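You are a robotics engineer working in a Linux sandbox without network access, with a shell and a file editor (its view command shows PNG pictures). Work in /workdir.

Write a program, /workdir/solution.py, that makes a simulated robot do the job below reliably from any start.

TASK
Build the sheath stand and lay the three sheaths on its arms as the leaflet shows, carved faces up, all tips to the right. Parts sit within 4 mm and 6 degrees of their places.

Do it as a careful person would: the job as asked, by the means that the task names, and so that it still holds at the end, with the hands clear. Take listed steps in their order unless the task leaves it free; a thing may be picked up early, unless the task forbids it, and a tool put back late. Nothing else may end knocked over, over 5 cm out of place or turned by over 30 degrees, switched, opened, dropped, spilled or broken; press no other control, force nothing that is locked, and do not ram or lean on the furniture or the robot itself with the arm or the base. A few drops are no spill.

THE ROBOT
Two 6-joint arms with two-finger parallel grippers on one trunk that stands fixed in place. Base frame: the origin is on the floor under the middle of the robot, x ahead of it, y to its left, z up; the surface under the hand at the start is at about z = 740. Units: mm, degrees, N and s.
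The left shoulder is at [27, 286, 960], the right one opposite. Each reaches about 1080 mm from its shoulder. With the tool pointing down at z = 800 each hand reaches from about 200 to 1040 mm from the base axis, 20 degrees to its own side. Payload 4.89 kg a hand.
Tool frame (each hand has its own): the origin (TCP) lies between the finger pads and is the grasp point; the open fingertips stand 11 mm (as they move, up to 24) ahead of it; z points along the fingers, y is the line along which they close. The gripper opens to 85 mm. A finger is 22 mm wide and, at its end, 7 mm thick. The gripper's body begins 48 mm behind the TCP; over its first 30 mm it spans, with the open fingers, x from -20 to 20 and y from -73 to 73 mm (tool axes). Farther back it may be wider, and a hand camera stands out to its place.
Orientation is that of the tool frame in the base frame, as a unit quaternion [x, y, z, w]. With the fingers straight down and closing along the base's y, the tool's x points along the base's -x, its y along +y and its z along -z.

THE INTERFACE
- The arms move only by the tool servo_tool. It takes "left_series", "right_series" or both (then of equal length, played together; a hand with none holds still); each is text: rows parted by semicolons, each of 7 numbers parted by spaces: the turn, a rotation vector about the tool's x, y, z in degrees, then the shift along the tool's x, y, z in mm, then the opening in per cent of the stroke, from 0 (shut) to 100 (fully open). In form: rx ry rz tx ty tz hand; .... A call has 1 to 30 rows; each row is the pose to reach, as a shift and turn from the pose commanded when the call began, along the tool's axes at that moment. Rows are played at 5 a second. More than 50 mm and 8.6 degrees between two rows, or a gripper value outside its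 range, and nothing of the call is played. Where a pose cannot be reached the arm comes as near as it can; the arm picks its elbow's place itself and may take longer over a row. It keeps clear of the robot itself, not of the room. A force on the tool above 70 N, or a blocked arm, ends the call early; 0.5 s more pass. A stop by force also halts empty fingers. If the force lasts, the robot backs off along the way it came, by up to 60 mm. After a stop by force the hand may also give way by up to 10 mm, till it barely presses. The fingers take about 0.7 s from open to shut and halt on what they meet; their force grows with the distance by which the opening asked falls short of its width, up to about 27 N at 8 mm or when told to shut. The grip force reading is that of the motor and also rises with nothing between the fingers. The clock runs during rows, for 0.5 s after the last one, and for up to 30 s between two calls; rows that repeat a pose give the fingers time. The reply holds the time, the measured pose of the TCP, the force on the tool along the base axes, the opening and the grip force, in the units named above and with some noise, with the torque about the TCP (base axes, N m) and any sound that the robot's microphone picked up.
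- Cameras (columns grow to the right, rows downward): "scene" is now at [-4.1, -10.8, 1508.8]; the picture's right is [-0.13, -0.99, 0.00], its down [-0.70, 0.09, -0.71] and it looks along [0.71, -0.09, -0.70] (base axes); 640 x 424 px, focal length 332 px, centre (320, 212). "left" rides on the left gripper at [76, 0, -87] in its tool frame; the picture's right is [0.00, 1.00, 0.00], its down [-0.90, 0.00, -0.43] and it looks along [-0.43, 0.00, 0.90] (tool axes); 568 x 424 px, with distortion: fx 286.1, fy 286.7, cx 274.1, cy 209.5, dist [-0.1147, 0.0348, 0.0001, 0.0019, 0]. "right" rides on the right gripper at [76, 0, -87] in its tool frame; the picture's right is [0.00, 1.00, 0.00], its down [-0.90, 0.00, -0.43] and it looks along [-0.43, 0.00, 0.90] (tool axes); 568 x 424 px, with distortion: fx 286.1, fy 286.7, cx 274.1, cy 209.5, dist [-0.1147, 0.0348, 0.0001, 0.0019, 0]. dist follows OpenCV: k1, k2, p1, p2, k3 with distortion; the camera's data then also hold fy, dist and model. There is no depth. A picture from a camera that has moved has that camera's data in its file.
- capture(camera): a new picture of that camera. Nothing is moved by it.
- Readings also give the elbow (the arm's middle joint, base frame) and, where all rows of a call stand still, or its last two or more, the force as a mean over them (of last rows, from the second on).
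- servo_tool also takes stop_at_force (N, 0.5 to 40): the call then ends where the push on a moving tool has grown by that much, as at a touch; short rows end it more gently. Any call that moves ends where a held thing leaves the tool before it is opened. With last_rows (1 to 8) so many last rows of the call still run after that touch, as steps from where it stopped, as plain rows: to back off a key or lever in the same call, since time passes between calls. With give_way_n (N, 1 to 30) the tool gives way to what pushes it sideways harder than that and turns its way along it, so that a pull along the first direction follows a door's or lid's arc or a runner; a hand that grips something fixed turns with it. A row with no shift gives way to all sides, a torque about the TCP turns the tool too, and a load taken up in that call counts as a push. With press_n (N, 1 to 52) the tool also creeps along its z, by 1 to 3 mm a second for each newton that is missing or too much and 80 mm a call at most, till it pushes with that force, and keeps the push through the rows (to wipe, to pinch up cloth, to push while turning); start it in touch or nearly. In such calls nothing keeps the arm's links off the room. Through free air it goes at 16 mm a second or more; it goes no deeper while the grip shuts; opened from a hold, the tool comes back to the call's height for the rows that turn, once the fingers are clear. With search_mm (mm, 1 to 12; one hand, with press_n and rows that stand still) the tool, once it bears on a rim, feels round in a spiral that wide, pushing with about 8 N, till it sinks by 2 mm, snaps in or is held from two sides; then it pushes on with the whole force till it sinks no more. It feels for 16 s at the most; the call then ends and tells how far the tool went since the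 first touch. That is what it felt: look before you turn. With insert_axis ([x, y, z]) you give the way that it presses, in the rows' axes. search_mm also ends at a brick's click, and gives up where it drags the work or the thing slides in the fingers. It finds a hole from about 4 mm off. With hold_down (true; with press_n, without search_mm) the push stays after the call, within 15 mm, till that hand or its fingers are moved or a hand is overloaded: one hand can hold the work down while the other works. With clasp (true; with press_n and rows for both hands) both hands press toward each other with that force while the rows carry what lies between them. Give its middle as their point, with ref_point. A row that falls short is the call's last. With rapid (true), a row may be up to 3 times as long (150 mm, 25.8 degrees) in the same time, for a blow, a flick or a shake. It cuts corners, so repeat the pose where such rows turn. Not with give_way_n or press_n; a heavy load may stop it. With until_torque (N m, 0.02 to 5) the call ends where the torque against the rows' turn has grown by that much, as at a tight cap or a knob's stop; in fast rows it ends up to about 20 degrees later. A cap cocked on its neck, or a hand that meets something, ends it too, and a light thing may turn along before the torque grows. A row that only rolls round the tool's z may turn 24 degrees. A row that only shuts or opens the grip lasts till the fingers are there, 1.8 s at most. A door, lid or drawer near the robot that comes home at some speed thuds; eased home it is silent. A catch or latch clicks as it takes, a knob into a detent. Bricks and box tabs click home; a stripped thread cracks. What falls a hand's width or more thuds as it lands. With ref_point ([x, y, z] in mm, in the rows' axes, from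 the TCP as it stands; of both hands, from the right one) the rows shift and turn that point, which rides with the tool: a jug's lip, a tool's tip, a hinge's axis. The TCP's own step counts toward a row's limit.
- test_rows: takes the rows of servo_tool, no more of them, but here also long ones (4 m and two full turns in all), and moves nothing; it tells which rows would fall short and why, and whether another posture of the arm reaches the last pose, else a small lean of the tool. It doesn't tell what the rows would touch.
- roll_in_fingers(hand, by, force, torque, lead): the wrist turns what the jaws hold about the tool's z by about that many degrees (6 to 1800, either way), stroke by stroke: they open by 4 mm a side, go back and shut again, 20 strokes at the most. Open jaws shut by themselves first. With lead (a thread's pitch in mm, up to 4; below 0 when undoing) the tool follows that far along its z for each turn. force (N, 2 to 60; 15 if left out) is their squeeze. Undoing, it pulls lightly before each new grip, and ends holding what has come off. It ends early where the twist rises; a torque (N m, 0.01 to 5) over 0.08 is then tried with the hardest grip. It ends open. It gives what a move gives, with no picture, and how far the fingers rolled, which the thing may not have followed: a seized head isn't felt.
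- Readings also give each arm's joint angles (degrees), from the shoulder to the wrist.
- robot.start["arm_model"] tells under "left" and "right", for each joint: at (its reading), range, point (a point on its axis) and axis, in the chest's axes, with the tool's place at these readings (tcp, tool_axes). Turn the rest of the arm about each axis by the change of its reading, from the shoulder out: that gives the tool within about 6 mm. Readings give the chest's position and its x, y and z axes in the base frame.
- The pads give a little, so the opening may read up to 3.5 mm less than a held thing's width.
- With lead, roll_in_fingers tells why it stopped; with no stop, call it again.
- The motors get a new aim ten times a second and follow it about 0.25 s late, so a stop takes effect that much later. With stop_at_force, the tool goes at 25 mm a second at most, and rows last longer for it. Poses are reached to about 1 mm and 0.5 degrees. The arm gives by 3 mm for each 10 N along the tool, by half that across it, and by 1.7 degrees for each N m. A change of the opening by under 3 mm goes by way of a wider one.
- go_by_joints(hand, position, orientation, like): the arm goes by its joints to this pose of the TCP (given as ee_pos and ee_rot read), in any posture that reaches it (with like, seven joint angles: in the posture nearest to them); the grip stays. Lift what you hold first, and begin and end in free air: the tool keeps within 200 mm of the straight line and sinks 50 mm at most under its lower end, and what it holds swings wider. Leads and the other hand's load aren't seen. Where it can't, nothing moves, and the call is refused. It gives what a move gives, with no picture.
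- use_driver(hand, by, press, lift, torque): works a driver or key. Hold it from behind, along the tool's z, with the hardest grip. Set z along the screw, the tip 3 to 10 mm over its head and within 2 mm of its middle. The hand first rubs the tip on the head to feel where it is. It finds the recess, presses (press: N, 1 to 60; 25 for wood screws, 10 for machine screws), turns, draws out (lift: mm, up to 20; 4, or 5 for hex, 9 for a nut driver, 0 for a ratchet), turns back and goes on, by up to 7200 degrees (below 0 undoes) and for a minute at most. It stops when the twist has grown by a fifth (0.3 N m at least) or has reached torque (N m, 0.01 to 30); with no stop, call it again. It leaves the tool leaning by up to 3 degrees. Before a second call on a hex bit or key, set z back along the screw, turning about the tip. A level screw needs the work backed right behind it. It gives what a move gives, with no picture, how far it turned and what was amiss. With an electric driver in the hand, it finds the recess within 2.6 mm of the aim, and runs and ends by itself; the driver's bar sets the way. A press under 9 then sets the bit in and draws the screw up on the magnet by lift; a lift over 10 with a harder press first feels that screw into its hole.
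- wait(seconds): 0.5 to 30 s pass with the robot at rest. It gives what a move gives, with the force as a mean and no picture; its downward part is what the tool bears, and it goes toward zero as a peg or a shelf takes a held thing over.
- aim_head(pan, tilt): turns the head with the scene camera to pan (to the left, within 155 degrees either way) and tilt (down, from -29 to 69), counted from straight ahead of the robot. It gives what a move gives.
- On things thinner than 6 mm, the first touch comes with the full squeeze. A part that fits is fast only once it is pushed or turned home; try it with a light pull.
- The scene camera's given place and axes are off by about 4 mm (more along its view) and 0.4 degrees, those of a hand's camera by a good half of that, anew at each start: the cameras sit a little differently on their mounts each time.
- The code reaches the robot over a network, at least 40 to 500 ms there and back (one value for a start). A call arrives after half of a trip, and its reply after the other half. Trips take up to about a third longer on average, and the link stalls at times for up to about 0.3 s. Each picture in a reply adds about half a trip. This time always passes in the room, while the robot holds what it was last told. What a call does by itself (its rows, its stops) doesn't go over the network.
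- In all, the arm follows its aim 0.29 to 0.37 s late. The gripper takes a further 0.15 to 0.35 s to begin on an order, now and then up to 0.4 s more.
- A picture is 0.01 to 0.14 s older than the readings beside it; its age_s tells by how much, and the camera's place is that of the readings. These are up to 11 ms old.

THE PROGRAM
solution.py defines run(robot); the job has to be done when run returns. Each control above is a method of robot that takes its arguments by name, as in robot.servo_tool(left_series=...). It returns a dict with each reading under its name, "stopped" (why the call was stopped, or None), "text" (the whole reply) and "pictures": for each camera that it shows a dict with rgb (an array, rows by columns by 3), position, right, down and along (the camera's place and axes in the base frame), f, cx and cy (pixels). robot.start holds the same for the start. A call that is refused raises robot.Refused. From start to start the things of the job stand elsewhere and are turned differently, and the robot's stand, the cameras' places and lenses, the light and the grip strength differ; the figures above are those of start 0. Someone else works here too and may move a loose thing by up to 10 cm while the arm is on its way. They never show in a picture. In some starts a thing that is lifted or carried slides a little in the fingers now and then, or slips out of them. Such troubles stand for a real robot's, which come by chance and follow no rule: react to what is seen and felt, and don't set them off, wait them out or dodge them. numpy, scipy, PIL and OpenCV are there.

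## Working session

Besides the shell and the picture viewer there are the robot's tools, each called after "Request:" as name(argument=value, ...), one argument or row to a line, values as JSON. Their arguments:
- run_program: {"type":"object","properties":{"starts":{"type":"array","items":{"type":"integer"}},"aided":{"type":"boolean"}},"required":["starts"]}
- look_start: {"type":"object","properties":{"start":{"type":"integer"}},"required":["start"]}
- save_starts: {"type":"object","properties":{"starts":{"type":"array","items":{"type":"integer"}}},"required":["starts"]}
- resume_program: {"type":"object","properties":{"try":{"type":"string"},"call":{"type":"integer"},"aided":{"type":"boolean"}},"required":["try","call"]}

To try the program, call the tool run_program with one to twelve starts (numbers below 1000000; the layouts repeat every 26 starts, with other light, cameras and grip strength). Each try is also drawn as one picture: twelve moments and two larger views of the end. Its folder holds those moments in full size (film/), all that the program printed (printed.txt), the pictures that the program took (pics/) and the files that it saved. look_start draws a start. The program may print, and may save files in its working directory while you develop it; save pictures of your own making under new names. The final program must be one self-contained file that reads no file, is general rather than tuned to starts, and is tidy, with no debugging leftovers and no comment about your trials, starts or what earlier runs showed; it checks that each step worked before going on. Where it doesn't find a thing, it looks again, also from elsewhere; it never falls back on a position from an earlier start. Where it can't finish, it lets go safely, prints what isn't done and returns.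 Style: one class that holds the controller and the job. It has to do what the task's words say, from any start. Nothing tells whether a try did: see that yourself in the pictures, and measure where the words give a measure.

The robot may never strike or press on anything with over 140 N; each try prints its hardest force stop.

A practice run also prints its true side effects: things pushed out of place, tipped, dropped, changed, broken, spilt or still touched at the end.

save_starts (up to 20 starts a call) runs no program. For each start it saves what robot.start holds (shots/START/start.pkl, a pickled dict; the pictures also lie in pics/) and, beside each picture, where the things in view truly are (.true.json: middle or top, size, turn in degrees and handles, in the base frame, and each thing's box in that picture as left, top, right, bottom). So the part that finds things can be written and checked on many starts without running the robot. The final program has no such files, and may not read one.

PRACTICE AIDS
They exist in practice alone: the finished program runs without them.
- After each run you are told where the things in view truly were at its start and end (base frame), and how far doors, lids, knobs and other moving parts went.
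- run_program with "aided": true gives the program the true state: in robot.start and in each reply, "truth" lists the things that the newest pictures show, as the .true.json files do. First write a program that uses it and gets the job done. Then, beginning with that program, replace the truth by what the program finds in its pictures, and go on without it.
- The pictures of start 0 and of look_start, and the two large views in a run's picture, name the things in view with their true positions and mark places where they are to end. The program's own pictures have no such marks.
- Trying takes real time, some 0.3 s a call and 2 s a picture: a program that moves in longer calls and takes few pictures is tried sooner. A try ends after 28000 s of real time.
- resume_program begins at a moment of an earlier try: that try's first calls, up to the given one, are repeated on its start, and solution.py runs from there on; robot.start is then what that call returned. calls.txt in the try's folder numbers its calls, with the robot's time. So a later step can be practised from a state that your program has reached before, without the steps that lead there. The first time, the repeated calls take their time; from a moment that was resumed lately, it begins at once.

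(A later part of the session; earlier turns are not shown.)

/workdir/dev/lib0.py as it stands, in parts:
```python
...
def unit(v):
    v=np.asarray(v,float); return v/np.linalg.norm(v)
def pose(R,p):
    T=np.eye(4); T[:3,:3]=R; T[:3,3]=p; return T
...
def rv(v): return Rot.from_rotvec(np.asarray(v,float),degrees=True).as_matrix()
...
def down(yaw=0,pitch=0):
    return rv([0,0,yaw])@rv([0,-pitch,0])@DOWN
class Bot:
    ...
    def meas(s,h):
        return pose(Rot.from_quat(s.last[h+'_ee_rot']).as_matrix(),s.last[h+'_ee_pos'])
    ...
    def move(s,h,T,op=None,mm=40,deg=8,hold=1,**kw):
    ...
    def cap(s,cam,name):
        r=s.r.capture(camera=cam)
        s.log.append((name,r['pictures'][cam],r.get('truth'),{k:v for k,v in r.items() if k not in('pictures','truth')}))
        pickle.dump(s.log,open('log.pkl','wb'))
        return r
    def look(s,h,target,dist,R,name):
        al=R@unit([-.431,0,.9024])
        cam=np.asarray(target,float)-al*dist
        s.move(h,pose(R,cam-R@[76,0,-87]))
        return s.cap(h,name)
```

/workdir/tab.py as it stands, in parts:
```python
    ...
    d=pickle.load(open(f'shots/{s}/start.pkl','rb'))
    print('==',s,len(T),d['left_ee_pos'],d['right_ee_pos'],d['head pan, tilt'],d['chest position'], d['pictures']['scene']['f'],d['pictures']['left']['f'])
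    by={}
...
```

View /workdir/v/a.png

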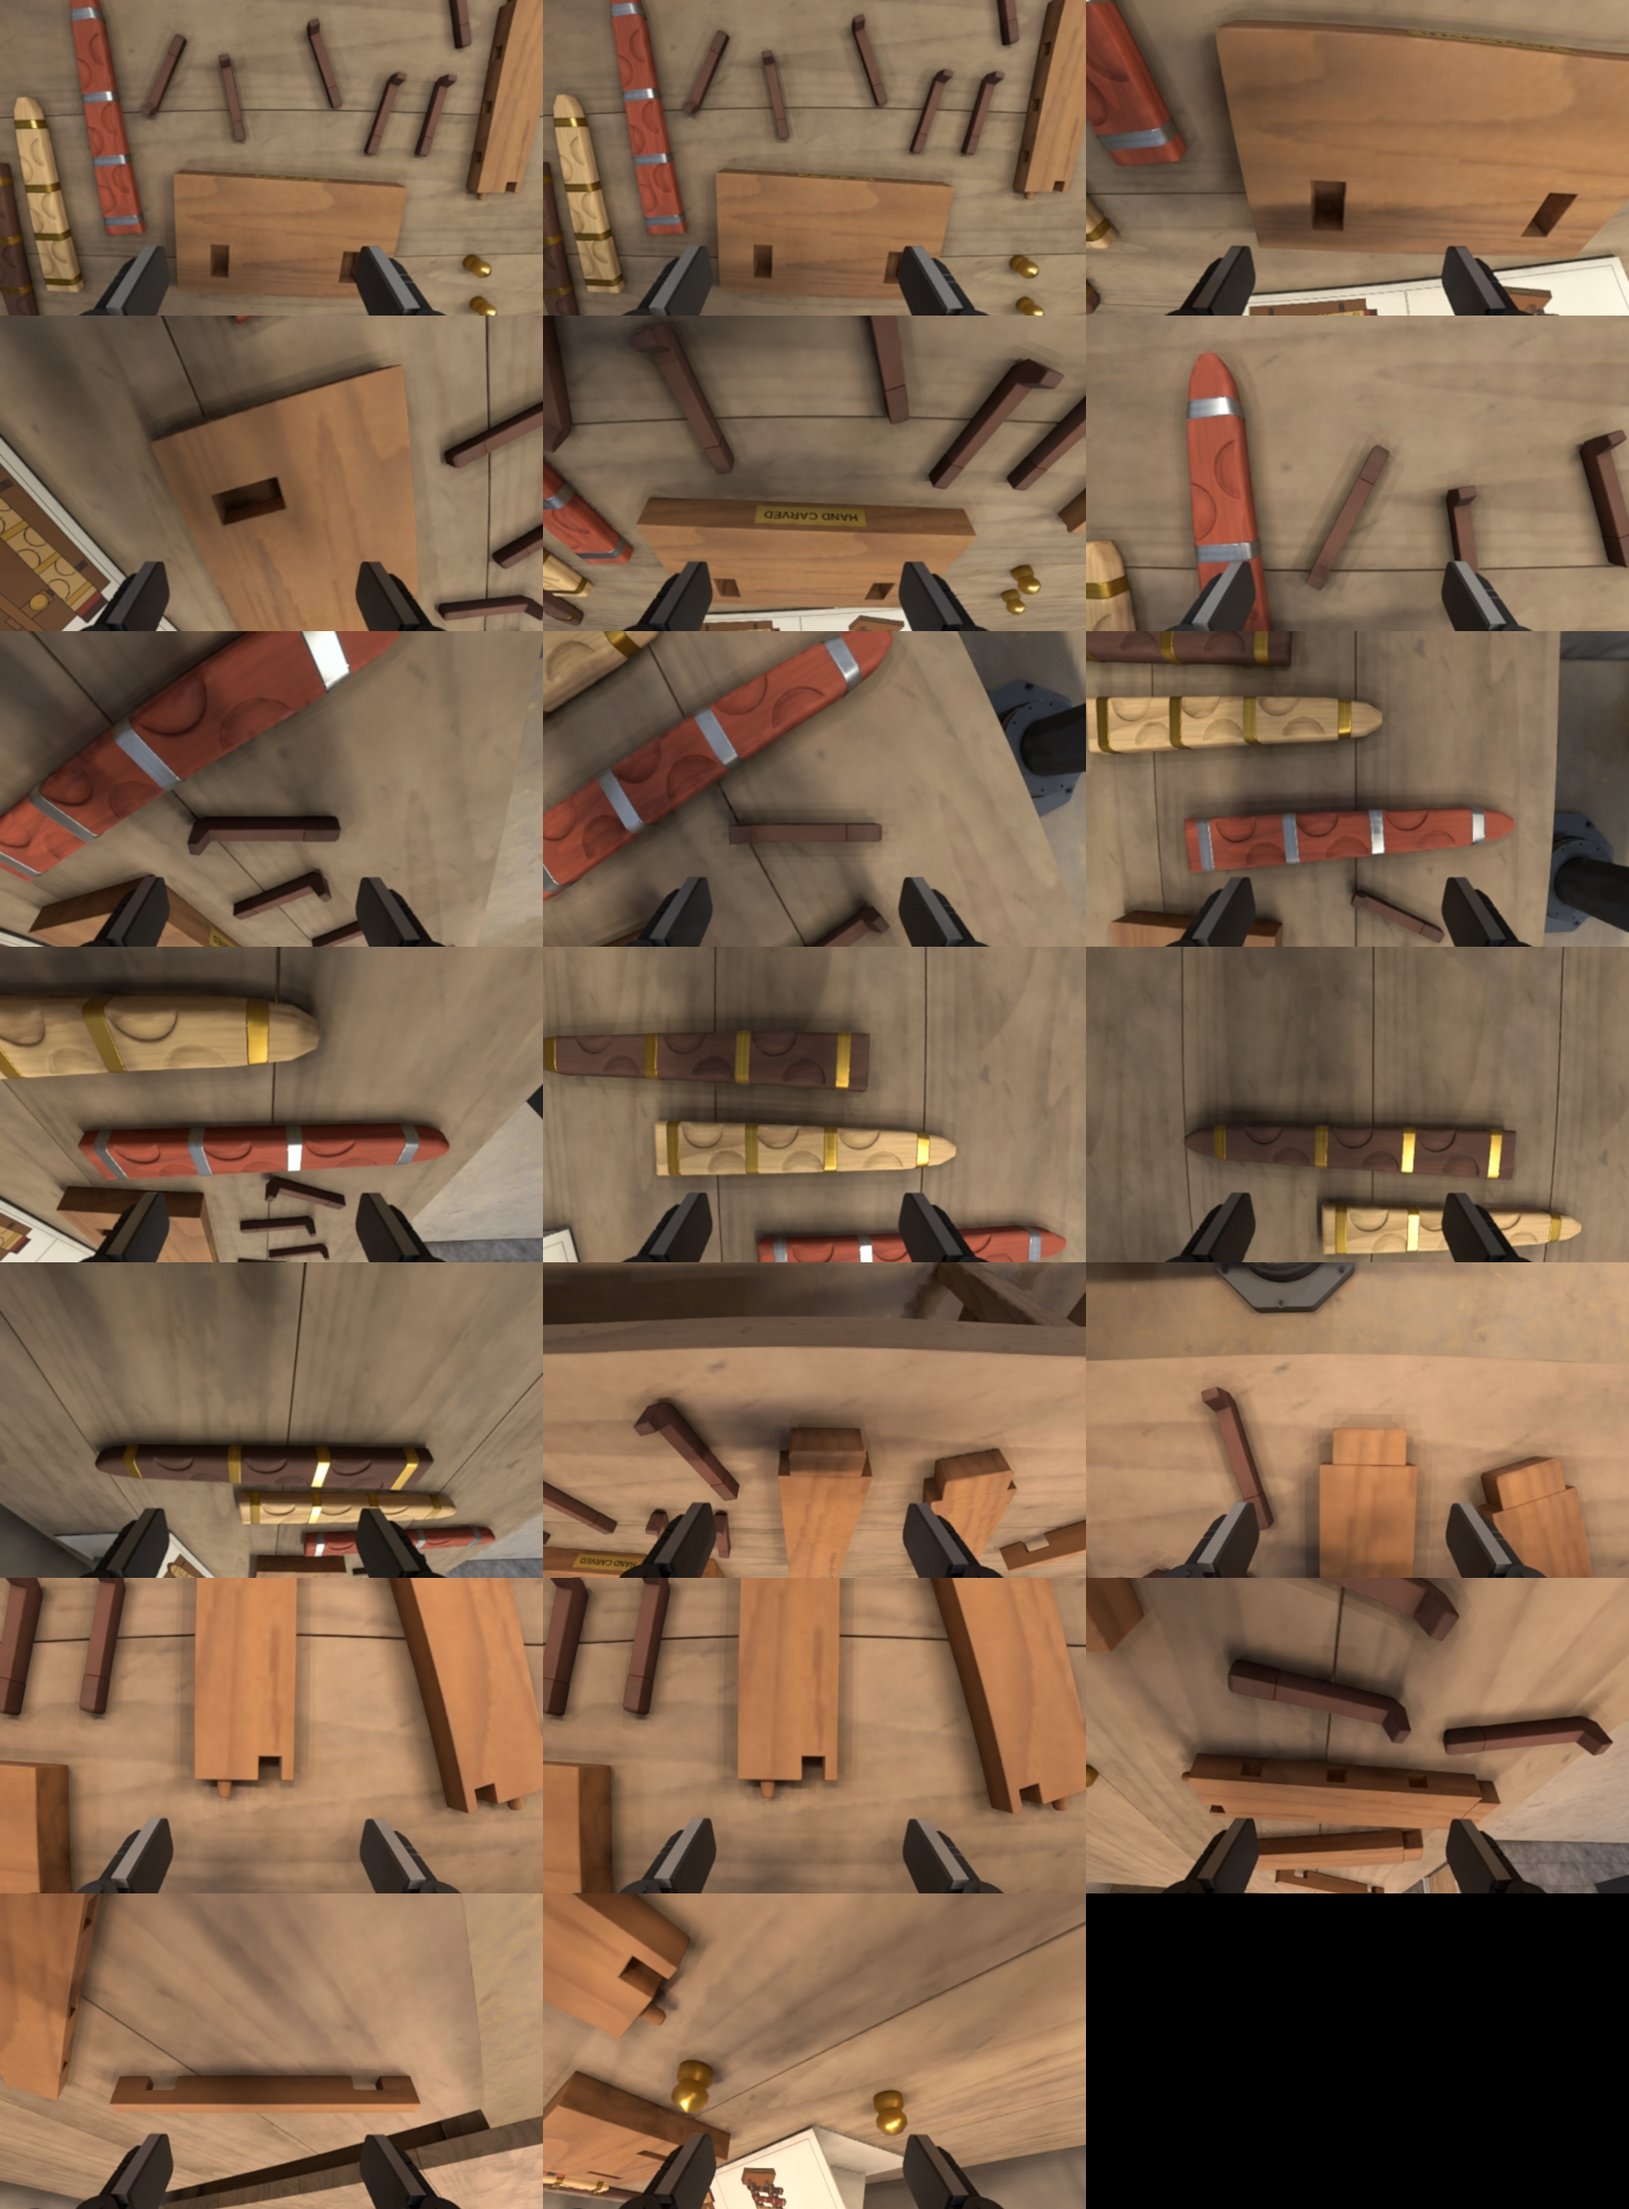

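```bash
cd /workdir; cat > dev/meas.py <<'E'
import cv2,numpy as np,pickle
exec(open('/workdir/dev/lib0.py').read())
def proj(c,P):
    d=np.asarray(P,float)-c['position']
    z=d@np.array(c['along']);x=d@np.array(c['right'])/z;y=d@np.array(c['down'])/z
    if 'dist' in c:
        k1,k2,p1,p2,k3=c['dist'];r=x*x+y*y;g=1+k1*r+k2*r*r+k3*r**3
        x,y=x*g+2*p1*x*y+p2*(r+2*x*x),y*g+p1*(r+2*y*y)+2*p2*x*y
    return np.stack([x*c['f']+c['cx'],y*c.get('fy',c['f'])+c['cy']],-1)
def rect(c,o,U,V,ur,vr,s=6,gain=1):
    us=np.arange(ur[0],ur[1],1/s);vs=np.arange(vr[1],vr[0],-1/s)
    P=np.array(o)+us[None,:,None]*np.array(U)+vs[:,None,None]*np.array(V)
    q=proj(c,P).astype('f4')
    im=cv2.remap(np.ascontiguousarray(c['rgb'][:,:,::-1]),q[...,0],q[...,1],cv2.INTER_CUBIC)
    im=np.clip(im*float(gain),0,255).astype('u1')
    for u in range(-300,300,10):
        x=int(round((u-ur[0])*s))
        for v in range(-300,300,10):
            y=int(round((vr[1]-v)*s))
            if 0<=x<im.shape[1] and 0<=y<im.shape[0]: cv2.drawMarker(im,(x,y),(255,255,0),0,5)
        cv2.putText(im,str(u),(x-8,10),0,.35,(255,255,255))
        cv2.putText(im,str(u),(0,int((vr[1]-u)*s)+3),0,.35,(255,255,255))
    return im
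def stack(ims):
    w=max(i.shape[1] for i in ims)
    return np.vstack([np.pad(i,((0,4),(0,w-i.shape[1]),(0,0))) for i in ims])
def hstack(ims):
    w=max(i.shape[0] for i in ims)
    return np.hstack([np.pad(i,((0,w-i.shape[0]),(0,4),(0,0))) for i in ims])
def d(a): return np.array([np.cos(np.radians(a)),np.sin(np.radians(a)),0])
Z=np.array([0,0,1.])
E
cat > dev/m1.py <<'E'
exec(open('dev/meas.py').read())
L=[l[1] for l in pickle.load(open('runs/005_start2/log.pkl','rb'))]
o=np.array([739,219,760.])
a=[hstack([rect(L[14],o,d(7),d(97),(-120,0),(-35,35)),rect(L[15],o,d(7),d(97),(0,120),(-35,35))]),
 rect(L[17],o-d(97)*27-Z*10,d(7),Z,(-120,120),(-15,15),gain=1.7),
 rect(L[18],np.array([720,494,753])-d(53)*6,d(-37),Z,(-120,120),(-20,20)),
 hstack([rect(L[7],np.array([720,-156,750]),d(153),d(63),(-50,50),(-12,12),8,2),rect(L[6],np.array([720,-156,740])-d(63)*5,d(153),Z,(-50,50),(-5,30),8,2.5)]),
 hstack([rect(L[13],o-d(7)*113-Z*10,d(97),Z,(-35,35),(-15,15),8,1.5),rect(L[19],np.array([891,168,740]),d(50),unit(Z*1+d(-40)*0.0),(-25,25),(-8,40),6,1.5)]),
]
cv2.imwrite('v/a.png',stack(a))
o=np.array([896,-27,768.])
a=[rect(L[0],o,d(-93),d(-3),(-135,135),(-80,80),4),hstack([rect(L[3],o,d(-93),d(-3),(40,135),(-5,80),6),rect(L[2],o,d(-93),d(-3),(40,135),(-5,80),6)]),
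rect(L[8],np.array([761,-226,755]),d(-176),d(-86),(-150,150),(-30,30),4),
rect(L[10],np.array([855,-316,755]),d(-180),d(-90),(-150,150),(-30,30),4),
rect(L[11],np.array([951,-389,755]),d(-3),d(87),(-150,150),(-30,30),4),
]
cv2.imwrite('v/b.png',stack(a))
E
python3 dev/m1.py
```

```text
(no output)
```

View /workdir/v/a.png

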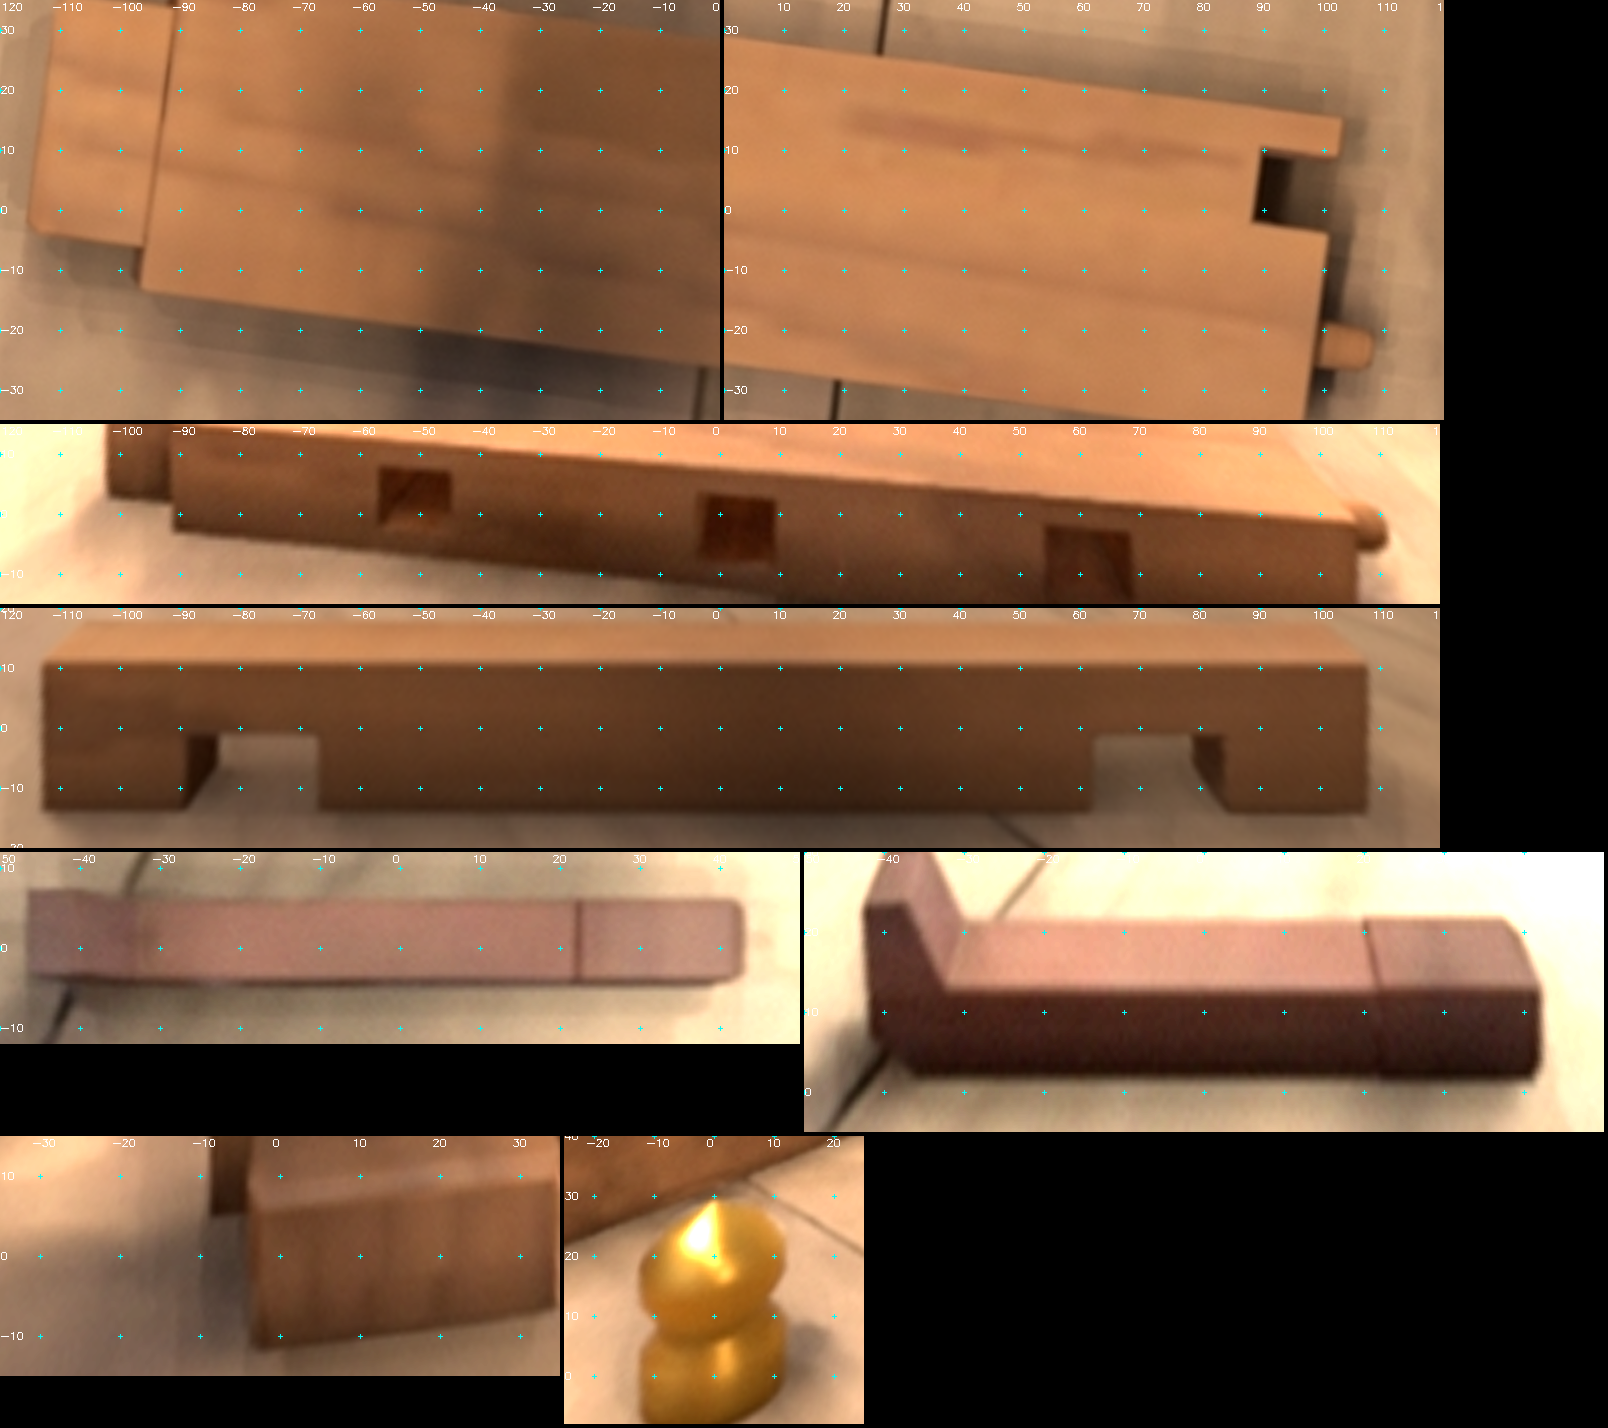

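View /workdir/v/b.png

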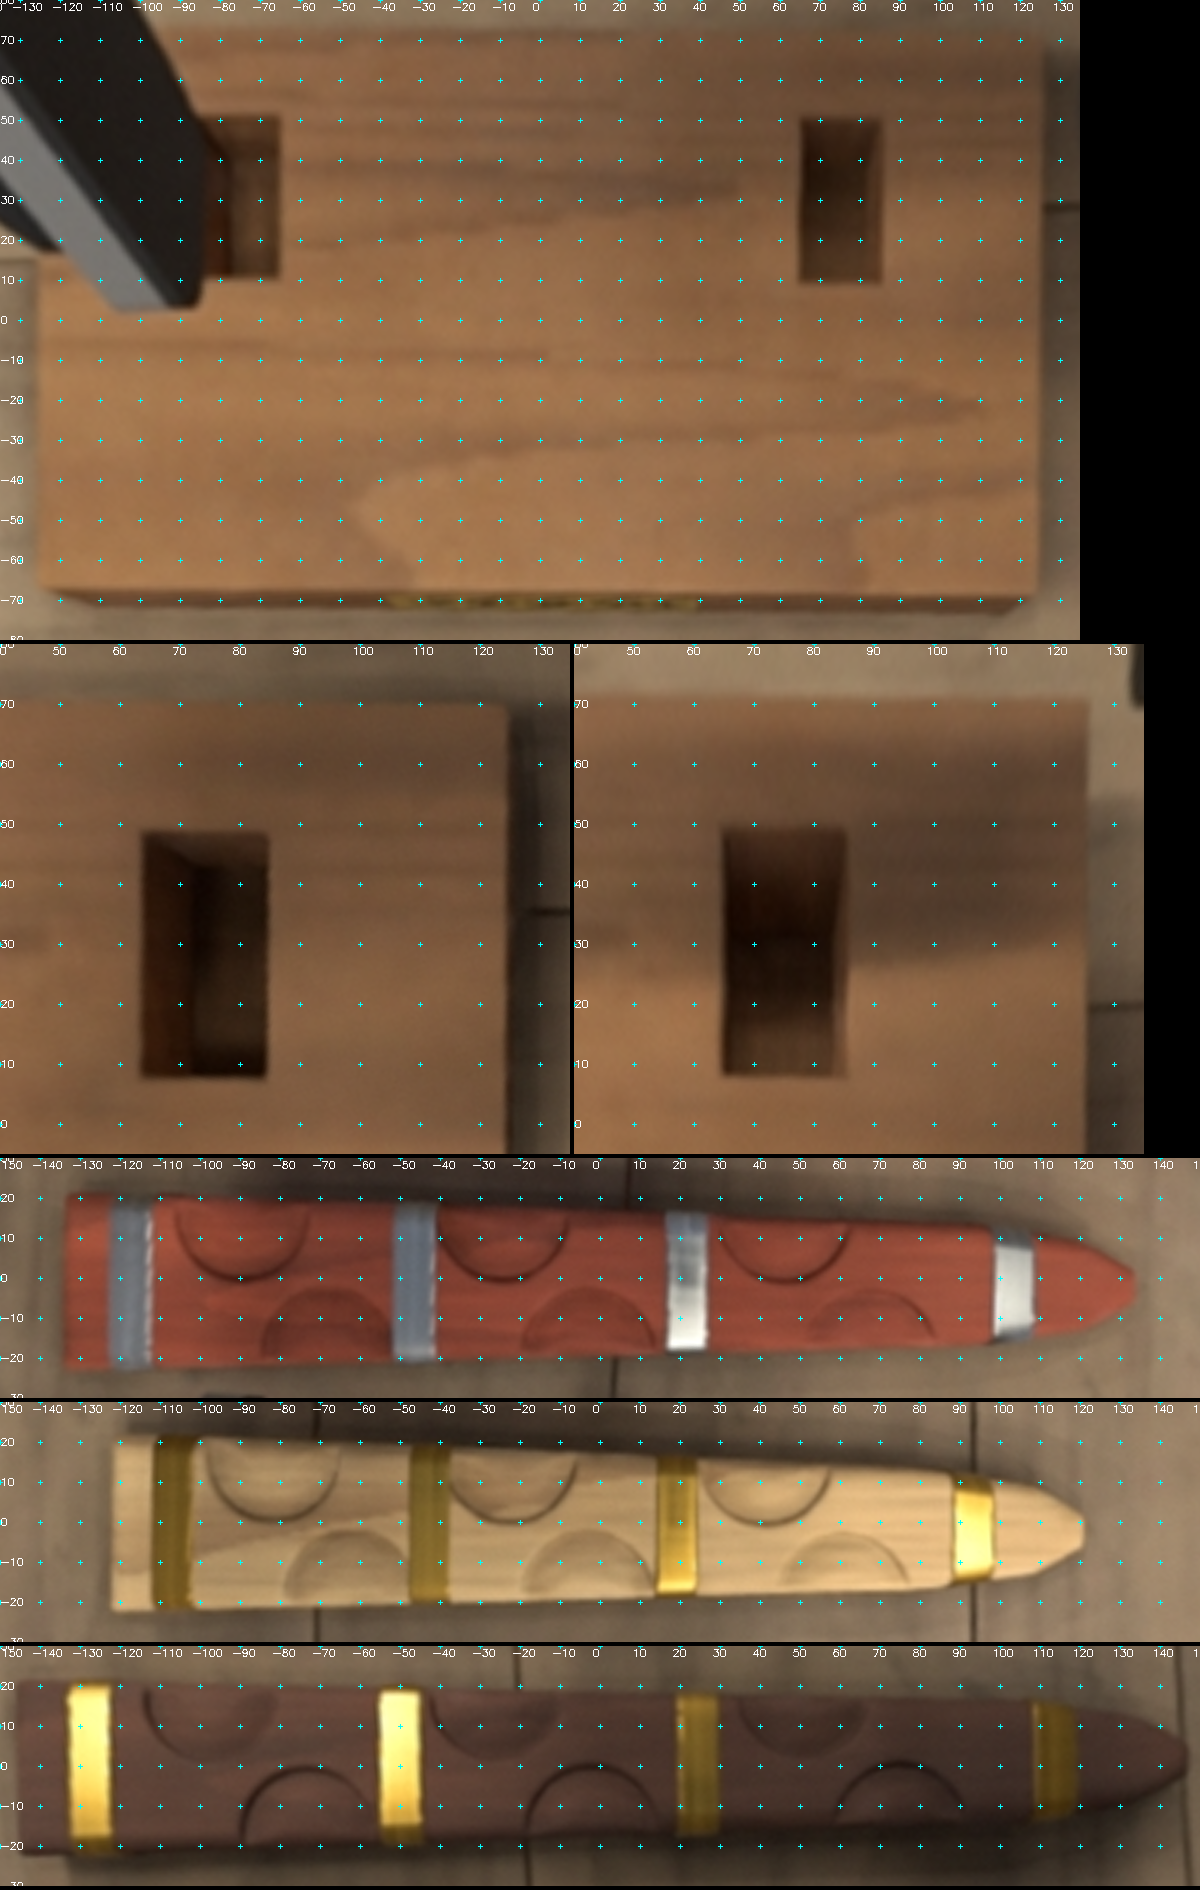

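```bash
cd /workdir; cat > dev/kin.py <<'E'
SH=np.array([60.,420,960]); L1,L2,LAT,L5,L6=425.,392.,134.,100.,242.
LIM=np.array([[-170,170],[-95,112],[2,164],[-66,273],[-170,170],[-175,175.]])
MIR=np.diag([1.,-1,1,1])
def ik(h,T):
    T=np.asarray(T)
    if h=='right': T=MIR@T@MIR
    z=T[...,:3,2]; W=T[...,:3,3]-L6*z-SH
    d=np.hypot(W[...,0],W[...,1])
    psi=np.arctan2(W[...,1],W[...,0])+np.arcsin(np.clip(LAT/d,-1,1))
    c,s=np.cos(psi),np.sin(psi)
    zr=z[...,0]*c+z[...,1]*s; za=-z[...,0]*s+z[...,1]*c
    w2=np.arccos(np.clip(-za,-1,1)); phi=np.arctan2(-zr,-z[...,2])
    r=W[...,0]*c+W[...,1]*s-L5*np.cos(phi); hh=W[...,2]+L5*np.sin(phi)
    ce=(r*r+hh*hh-L1**2-L2**2)/(2*L1*L2)
    e=np.arccos(np.clip(ce,-1,1))
    l=np.arctan2(r,hh)-np.arctan2(L2*np.sin(e),L1+L2*np.cos(e))
    a5=np.stack([c*np.cos(phi),s*np.cos(phi),-np.sin(phi)],-1)
    w3=np.arctan2((a5*T[...,:3,1]).sum(-1),-(a5*T[...,:3,0]).sum(-1))
    q=np.degrees(np.stack([-psi,l,e,l+e-phi,w2,-w3],-1))
    q[...,3]=(q[...,3]+76)%360-76
    return q
E
cat > dev/t.py <<'E'
exec(open('dev/lib0.py').read());exec(open('dev/kin.py').read())
np.set_printoptions(precision=1,suppress=True,linewidth=200)
L=pickle.load(open('runs/005_start2/log.pkl','rb'))
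for l in L[::2]:
    r=l[3]
    for h in('left','right'):
        T=pose(Rot.from_quat(r[h+'_ee_rot']).as_matrix(),r[h+'_ee_pos'])
        print(h[0],ik(h,T),ik(h,T)-np.delete(r[h+'_joint angles'],2))
E
python3 dev/t.py
```

```text
Traceback (most recent call last):
  File "/workdir/dev/t.py", line 7, in <module>
    T=pose(Rot.from_quat(r[h+'_ee_rot']).as_matrix(),r[h+'_ee_pos'])
                         ~^^^^^^^^^^^^^
KeyError: 'left_ee_rot'
```

```bash
cd /workdir; cat > dev/t.py <<'E'
exec(open('dev/lib0.py').read());exec(open('dev/kin.py').read())
np.set_printoptions(precision=1,suppress=True,linewidth=200)
L=pickle.load(open('runs/005_start2/log.pkl','rb'))
print(L[0][3])
import re
txt=open('runs/004_start2/printed.txt').read()
for h in('left','right'):
  for m in re.finditer(h+r'_ee_pos: (\[.*\])\n'+h+r'_ee_rot: (\[.*\])\n(?:.*\n){4}'+h+r'_joint angles: (\[.*\])',txt):
    p,q,j=[eval(x) for x in m.groups()]
    T=pose(Rot.from_quat(q).as_matrix(),p)
    print(h[0],ik(h,T),ik(h,T)-np.delete(j,2))
E
python3 dev/t.py
```

```text
{'stopped': None, 'text': 'taken', 'taken': ''}
l [ -7.8  -0.6 104.4 103.8  89.9  -7.8] [-0.1 -0.   0.   0.  -0.  -0.1]
l [ -7.7  -0.6 104.4 103.8  90.   -7.7] [ 0. -0.  0.  0.  0.  0.]
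r [  0.3  17.1  88.3 105.5  90.    0.3] [ 0.  0.  0. -0.  0.  0.]
r [ 19.5  56.4  52.7 157.1 104.9  13.2] [-0.  -0.  -0.1 -0.1  0.1  0. ]
r [ 13.2  77.8  16.2 138.3  99.2   9.6] [ 0.   0.1 -0.3 -0.3  0.   0.1]
r [  6.   67.5  37.6 150.4  94.2   4.3] [ 0.   0.1 -0.1  0.1 -0.  -0. ]
r [ -1.6  63.5  45.9 154.6  88.8  -1.1] [ 0.   0.  -0.  -0.1 -0.  -0.1]
r [  1.4  22.7  84.2 107.4  89.9   1.4] [ 0. -0. -0. -0. -0.  0.]
r [  6.3  54.4  48.4 103.3  89.9   6.3] [-0.   0.  -0.  -0.  -0.1 -0. ]
r [ -3.3  35.8  93.6 129.9  89.9  -3.3] [-0.  -0.   0.1  0.   0.1  0.1]
r [ -3.2  35.8  93.5 129.6  89.8 -63.3] [-0. -0. -0. -0.  0. -0.]
r [ -9.2  33.7  89.4 123.4  89.9  -9.3] [-0.   0.1 -0.1 -0.1  0.  -0. ]
r [-24.7   6.3  97.5 104.3  89.8 -24.8] [ 0.   0.  -0.1 -0.   0.   0. ]
```

```bash
cd /workdir; cat >> dev/lib0.py <<'E'
def dd(a): return np.array([np.cos(np.radians(a)),np.sin(np.radians(a)),0])
ZZ=np.array([0,0,1.])
def frame(z,y):
    z=unit(z); y=unit(np.asarray(y,float)-z*np.dot(y,z)); return np.column_stack([np.cross(y,z),y,z])
def thing(tr,name): return [t for t in tr if name in t['name']]
def rep(b,h,tag=''):
    r=b.last; print(tag,r['t'],r[h+'_ee_pos'],'F',r[h+'_contact_force'],'M',r[h+'_wrist_torque'],'w',r[h+'_grip_width'],r[h+'_gripper_force'],r['stopped'],[l for l in r['text'].split('\n') if not any(k in l for k in('left_','right_','chest','head pan','joints allow','t: '))])
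def wait(b,h,tag='',s=0.6):
    b.last=b.r.wait(seconds=s); rep(b,h,tag)
E
cat > dev/e1.py <<'E'
def run(robot):
    b=Bot(robot)
    # gripper outline
    b.move('right',pose(down(0),[560,-130,950]))
    b.move('left',pose(down(),[560,300,1050]))
    b.look('left',[530,-130,1050],400,down(-80,55),'side')
    b.move('right',pose(down(90),[560,-130,950]))
    b.cap('left','front')
    b.move('right',pose(down(90),[560,-130,950]),op=0,hold=6); rep(b,'right')
    b.cap('left','front0');b.cap('right','own0')
    b.move('right',pose(down(90),[560,-130,950]),op=30,hold=6); rep(b,'right')
    b.cap('left','front30')
    b.move('right',pose(down(90),[560,-130,950]),op=62,hold=6); rep(b,'right')
    b.cap('left','front62')
    b.move('left',pose(down(),[560,350,1050]))
    b.move('right',pose(down(0),[700,-100,1000]),op=100)
    r=b.look('right',[1050,-30,850],300,down(0,40),'leaf')
    lf=thing(r['truth'],'leaflet')[0]; print(lf)
    X=dd(lf['yaw']);Y=dd(lf['yaw']+90);c=np.array(lf['centre']);c[2]=740
    p=c-Y*96+X*100+(Y*.45+ZZ*.89)*52
    b.look('right',p,185,down(lf['yaw']+90,33),'leaf')
    b.look('right',p-X*190,185,down(lf['yaw']+90,33),'leaf')
    b.move('right',pose(down(0),[800,-100,950]))
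    bs=thing(robot.start['truth'],'base')[0]
    X=dd(bs['yaw']);Y=dd(bs['yaw']+90);c=np.array(bs['centre'])
    g=c+X*105+Y*28; g[2]=768+2
    R=frame(-ZZ,-X)
    b.move('right',pose(R,g+ZZ*60),op=60); rep(b,'right','above')
    b.move('right',pose(R,g),stop_at_force=10); rep(b,'right','in')
    b.cap('right','in')
    b.move('right',b.cmd['right'],op=0,hold=6); wait(b,'right','shut')
    b.move('right',pose(R,g+ZZ*10)); wait(b,'right','up10')
    b.move('right',pose(R,g+ZZ*40)); wait(b,'right','up40')
    b.cap('right','lift'); print(thing(b.cap('scene','lift')['truth'],'base'))
    b.move('right',pose(R,g),mm=10); wait(b,'right','down')
    for k in (-5,-10,-15): 
        Rk=rv([0,0,k]); b.move('right',pose(Rk@R,c+Rk@(g-c)),deg=2); rep(b,'right','turn')
    print(thing(b.cap('right','turn')['truth'],'base'))
    for k in (5,10,15):
        b.move('right',pose(Rk@R,c+Rk@(g-c)+Y*k),mm=2,hold=0); rep(b,'right','drag')
    print(thing(b.cap('right','turn')['truth'],'base'))
    b.move('right',b.cmd['right'],op=60,hold=6)
    T=b.cmd['right'].copy();T[2,3]+=80;b.move('right',T)
E
cat dev/lib0.py dev/e1.py > solution.py
```

```text
(no output)
```

Request:
run_program(
  starts=[23],
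  aided=true,
)

```text
start 23: the program ran to its end; ended at 71 s after 45 calls; force stops 0; side effects: none; picture: runs/006_start23/film.png
truly, at the start (base frame, mm): stand base middle [833.0, 2.0, 754.0], turned -81.0 degrees; stand upright middle [722.0, 209.0, 750.0], turned 87.0 degrees; brass finial middle [961.0, -69.0, 755.0], turned -8.0 degrees; stand arm middle [644.0, 138.0, 751.0], turned -86.0 degrees; stand arm middle [677.0, 95.0, 751.0], turned -89.0 degrees; stand arm middle [662.0, 41.0, 751.0], turned -77.0 degrees; stand upright middle [734.0, 333.0, 750.0], turned 76.0 degrees; brass finial middle [912.0, 265.0, 755.0], turned 128.0 degrees; stand arm middle [660.0, -30.0, 751.0], turned -80.0 degrees; stand arm middle [680.0, -75.0, 751.0], turned -98.0 degrees; stand arm middle [670.0, -129.0, 751.0], turned -104.0 degrees; stand rail middle [818.0, 465.0, 753.0], turned -35.0 degrees; dark finished sheath middle [787.0, -452.0, 750.0], turned 4.0 degrees; red finished sheath middle [867.0, -227.0, 750.0], turned -168.0 degrees; pale finished sheath middle [846.0, -356.0, 750.0], turned 6.0 degrees
truly, at the end (base frame, mm): stand base middle [844.0, 3.0, 754.0], turned -95.0 degrees; stand upright middle [722.0, 209.0, 750.0], turned 87.0 degrees; brass finial middle [961.0, -69.0, 755.0], turned -8.0 degrees; stand arm middle [644.0, 138.0, 751.0], turned -86.0 degrees; stand arm middle [677.0, 95.0, 751.0], turned -89.0 degrees; stand arm middle [662.0, 41.0, 751.0], turned -77.0 degrees; stand upright middle [734.0, 333.0, 750.0], turned 76.0 degrees; brass finial middle [912.0, 265.0, 755.0], turned 128.0 degrees; stand arm middle [660.0, -30.0, 751.0], turned -80.0 degrees; stand arm middle [680.0, -75.0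, 751.0], turned -98.0 degrees; stand arm middle [670.0, -129.0, 751.0], turned -104.0 degrees; stand rail middle [818.0, 465.0, 753.0], turned -35.0 degrees; dark finished sheath middle [787.0, -452.0, 750.0], turned 4.0 degrees; red finished sheath middle [867.0, -227.0, 750.0], turned -168.0 degrees; pale finished sheath middle [846.0, -356.0, 750.0], turned 6.0 degrees; stand leaflet middle [1140.0, -58.0, 873.0], turned -90.0 degrees
 14.1 [558.8, -130.7, 949.7] F [0.3, 0.0, 0.4] M [-0.01, 0.02, 0.02] w 0.1 23.9 None []
 17.3 [558.8, -130.7, 949.7] F [-1.0, 0.0, -0.1] M [-0.01, 0.01, 0.01] w 26.0 0.1 None []
 20.4 [558.8, -130.7, 949.7] F [-1.2, 0.2, 0.1] M [0.01, -0.02, 0.0] w 52.8 0.0 None []
{'name': 'stand leaflet', 'centre': [1140.0, -58.0, 873.0], 'size': [420.0, 193.0, 265.0], 'yaw': -90.0, 'tilt': 0, 'foot_top_z': [740.0, 1005.0]}
short right [1021.   32.  851.] 62.2 ['right hand out of reach, approached as far as the arm can: row 4 (row 4: joint 3 at its end (1 is at the shoulder); short by 24.0 mm and 0.0 degrees)']
short right [ 800. -100.  950.] 5.6 []
short right [877. -97. 830.] 3.4 []
above 39.1 [874.6, -99.0, 828.4] F [0.1, -0.5, 0.2] M [-0.02, 0.01, 0.01] w 50.7 0.1 None []
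in 42.5 [879.5, -97.8, 771.2] F [-0.1, 0.1, -0.3] M [-0.02, 0.01, 0.02] w 50.7 0.0 None []
shut 46.6 [879.2, -97.4, 771.5] F [-1.0, -0.5, 0.2] M [0.06, -0.25, 0.04] w 39.5 30.3 None []
up10 49.2 [879.4, -97.3, 778.6] F [0.3, -0.9, -6.1] M [-0.52, -0.22, 0.02] w 39.5 29.5 None []
up40 51.9 [878.1, -97.0, 811.5] F [-0.1, -0.7, -6.3] M [-0.69, -0.27, 0.0] w 39.5 30.2 None []
[{'name': 'stand base', 'centre': [832.0, 2.0, 791.0], 'size': [250.0, 140.0, 28.0], 'yaw': -81.0, 'tilt': 2, 'foot_top_z': [774.0, 809.0]}]
down 55.7 [878.7, -96.7, 771.9] F [-0.2, -0.9, -3.4] M [-0.42, 0.13, -0.08] w 39.5 29.2 None []
short right [ 868. -101.  770.] 3.0 []
turn 57.3 [870.6, -100.0, 771.7] F [0.8, 0.9, -0.1] M [-0.54, 0.28, -0.09] w 39.5 29.6 None []
turn 58.9 [857.9, -103.2, 771.6] F [2.2, 0.4, 3.0] M [-0.25, 0.13, 0.1] w 39.5 29.4 None []
turn 60.5 [848.2, -106.1, 771.7] F [0.6, 0.9, 2.2] M [0.18, -0.34, 0.27] w 39.5 29.6 None []
[{'name': 'stand base', 'centre': [829.0, 2.0, 754.0], 'size': [250.0, 140.0, 28.0], 'yaw': -96.0, 'tilt': 0, 'foot_top_z': [740.0, 768.0]}]
drag 62.2 [852.9, -105.4, 771.3] F [-2.4, -1.9, 4.4] M [-0.28, 0.28, 0.24] w 39.5 30.0 None []
drag 63.7 [858.4, -104.2, 771.2] F [-3.5, -1.1, 2.8] M [-0.27, 0.12, 0.11] w 39.5 29.5 None []
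drag 65.1 [863.7, -103.6, 771.1] F [-3.1, -0.9, 1.5] M [0.09, -0.25, 0.32] w 39.5 30.0 None []
[{'name': 'stand base', 'centre': [844.0, 4.0, 754.0], 'size': [250.0, 140.0, 28.0], 'yaw': -95.0, 'tilt': 0, 'foot_top_z': [740.0, 768.0]}]
short right [ 865. -103.  850.] 3.4 []
```

```bash
cd /workdir; cat > dev/sheet.py <<'E'
import cv2,numpy as np,pickle,glob,sys
L=pickle.load(open(sorted(glob.glob('runs/*/log.pkl'))[-1],'rb'))
idx=[int(a) for a in sys.argv[1:]] or range(len(L))
ims=[cv2.putText(np.ascontiguousarray(cv2.resize(L[i][1]['rgb'][:,:,::-1],(568,424))),f'{i} {L[i][0]}',(5,15),0,.5,(0,255,0)) for i in idx]
while len(ims)%3: ims.append(ims[0]*0)
cv2.imwrite('v/a.png',np.vstack([np.hstack(ims[i:i+3]) for i in range(0,len(ims),3)]))
E
python3 dev/sheet.py 0 1 2 3 4 5 7 8 10
```

```text
(no output)
```

View /workdir/v/a.png

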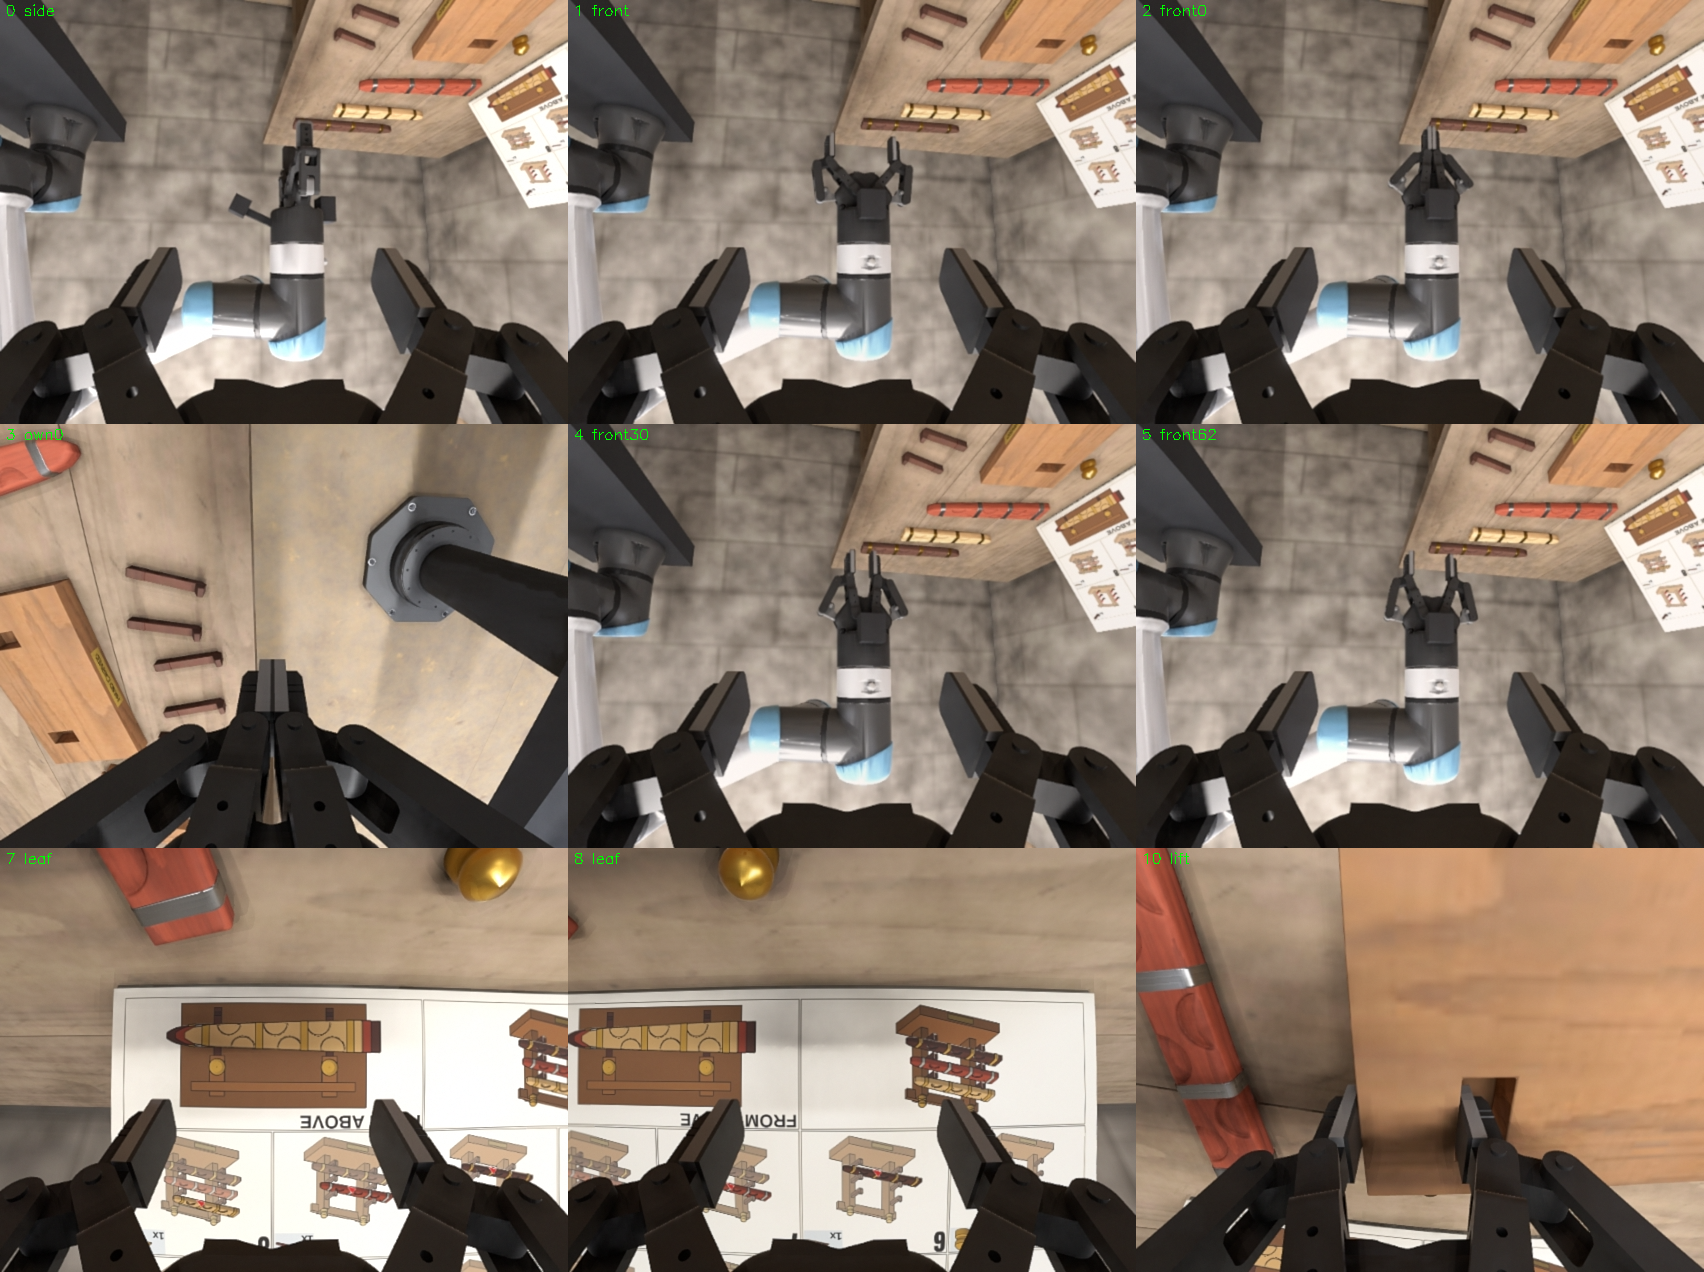

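```bash
cd /workdir; cat > dev/m1.py <<'E'
exec(open('dev/meas.py').read())
L=[l[1] for l in pickle.load(open('runs/006_start23/log.pkl','rb'))]
c=L[7]
K=np.array([[c['f'],0,c['cx']],[0,c['fy'],c['cy']],[0,0,1]])
im=np.ascontiguousarray(c['rgb'][:,:,::-1])
pts=np.array([[366.5,155.5],[180.5,155.5],[180.5,259.5],[366.5,259.5]],'f4')
g=cv2.cvtColor(im,cv2.COLOR_BGR2GRAY)
pts=cv2.cornerSubPix(g,pts[:,None],(3,3),(-1,-1),(3,30,.01))[:,0];print(pts)
u=cv2.undistortPoints(pts[:,None],K,np.array(c['dist']))[:,0]
H=cv2.getPerspectiveTransform(np.array([[-125,-70],[125,-70],[125,70],[-125,70]],'f4'),u)
cc=dict(c,position=np.zeros(3),right=[1,0,0],down=[0,1,0],along=[0,0,1])
a=[rect(cc,H[:,2],H[:,0],H[:,1],(-160,160),(-80,80),5)]
o=np.array([559,-130.7,949.7])
a.append(hstack([rect(L[0],o,[-1,0,0],Z,(-70,120),(-40,200),2.5,1.6)]+[rect(L[k],o,[-1,0,0],Z,(-85,85),(-40,200),2.5,1.6) for k in (2,4,5)]))
cv2.imwrite('v/a.png',stack(a))
E
python3 dev/m1.py
```

```text
Traceback (most recent call last):
  File "/workdir/dev/m1.py", line 8, in <module>
    pts=cv2.cornerSubPix(g,pts[:,None],(3,3),(-1,-1),(3,30,.01))[:,0];print(pts)
        ~~~~~~~~~~~~~~~~^^^^^^^^^^^^^^^^^^^^^^^^^^^^^^^^^^^^^^^^
cv2.error: OpenCV(4.12.0) :-1: error: (-5:Bad argument) in function 'cornerSubPix'
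> Overload resolution failed:
>  - Layout of the output array corners is incompatible with cv::Mat
>  - Expected Ptr<cv::UMat> for argument 'corners'
```

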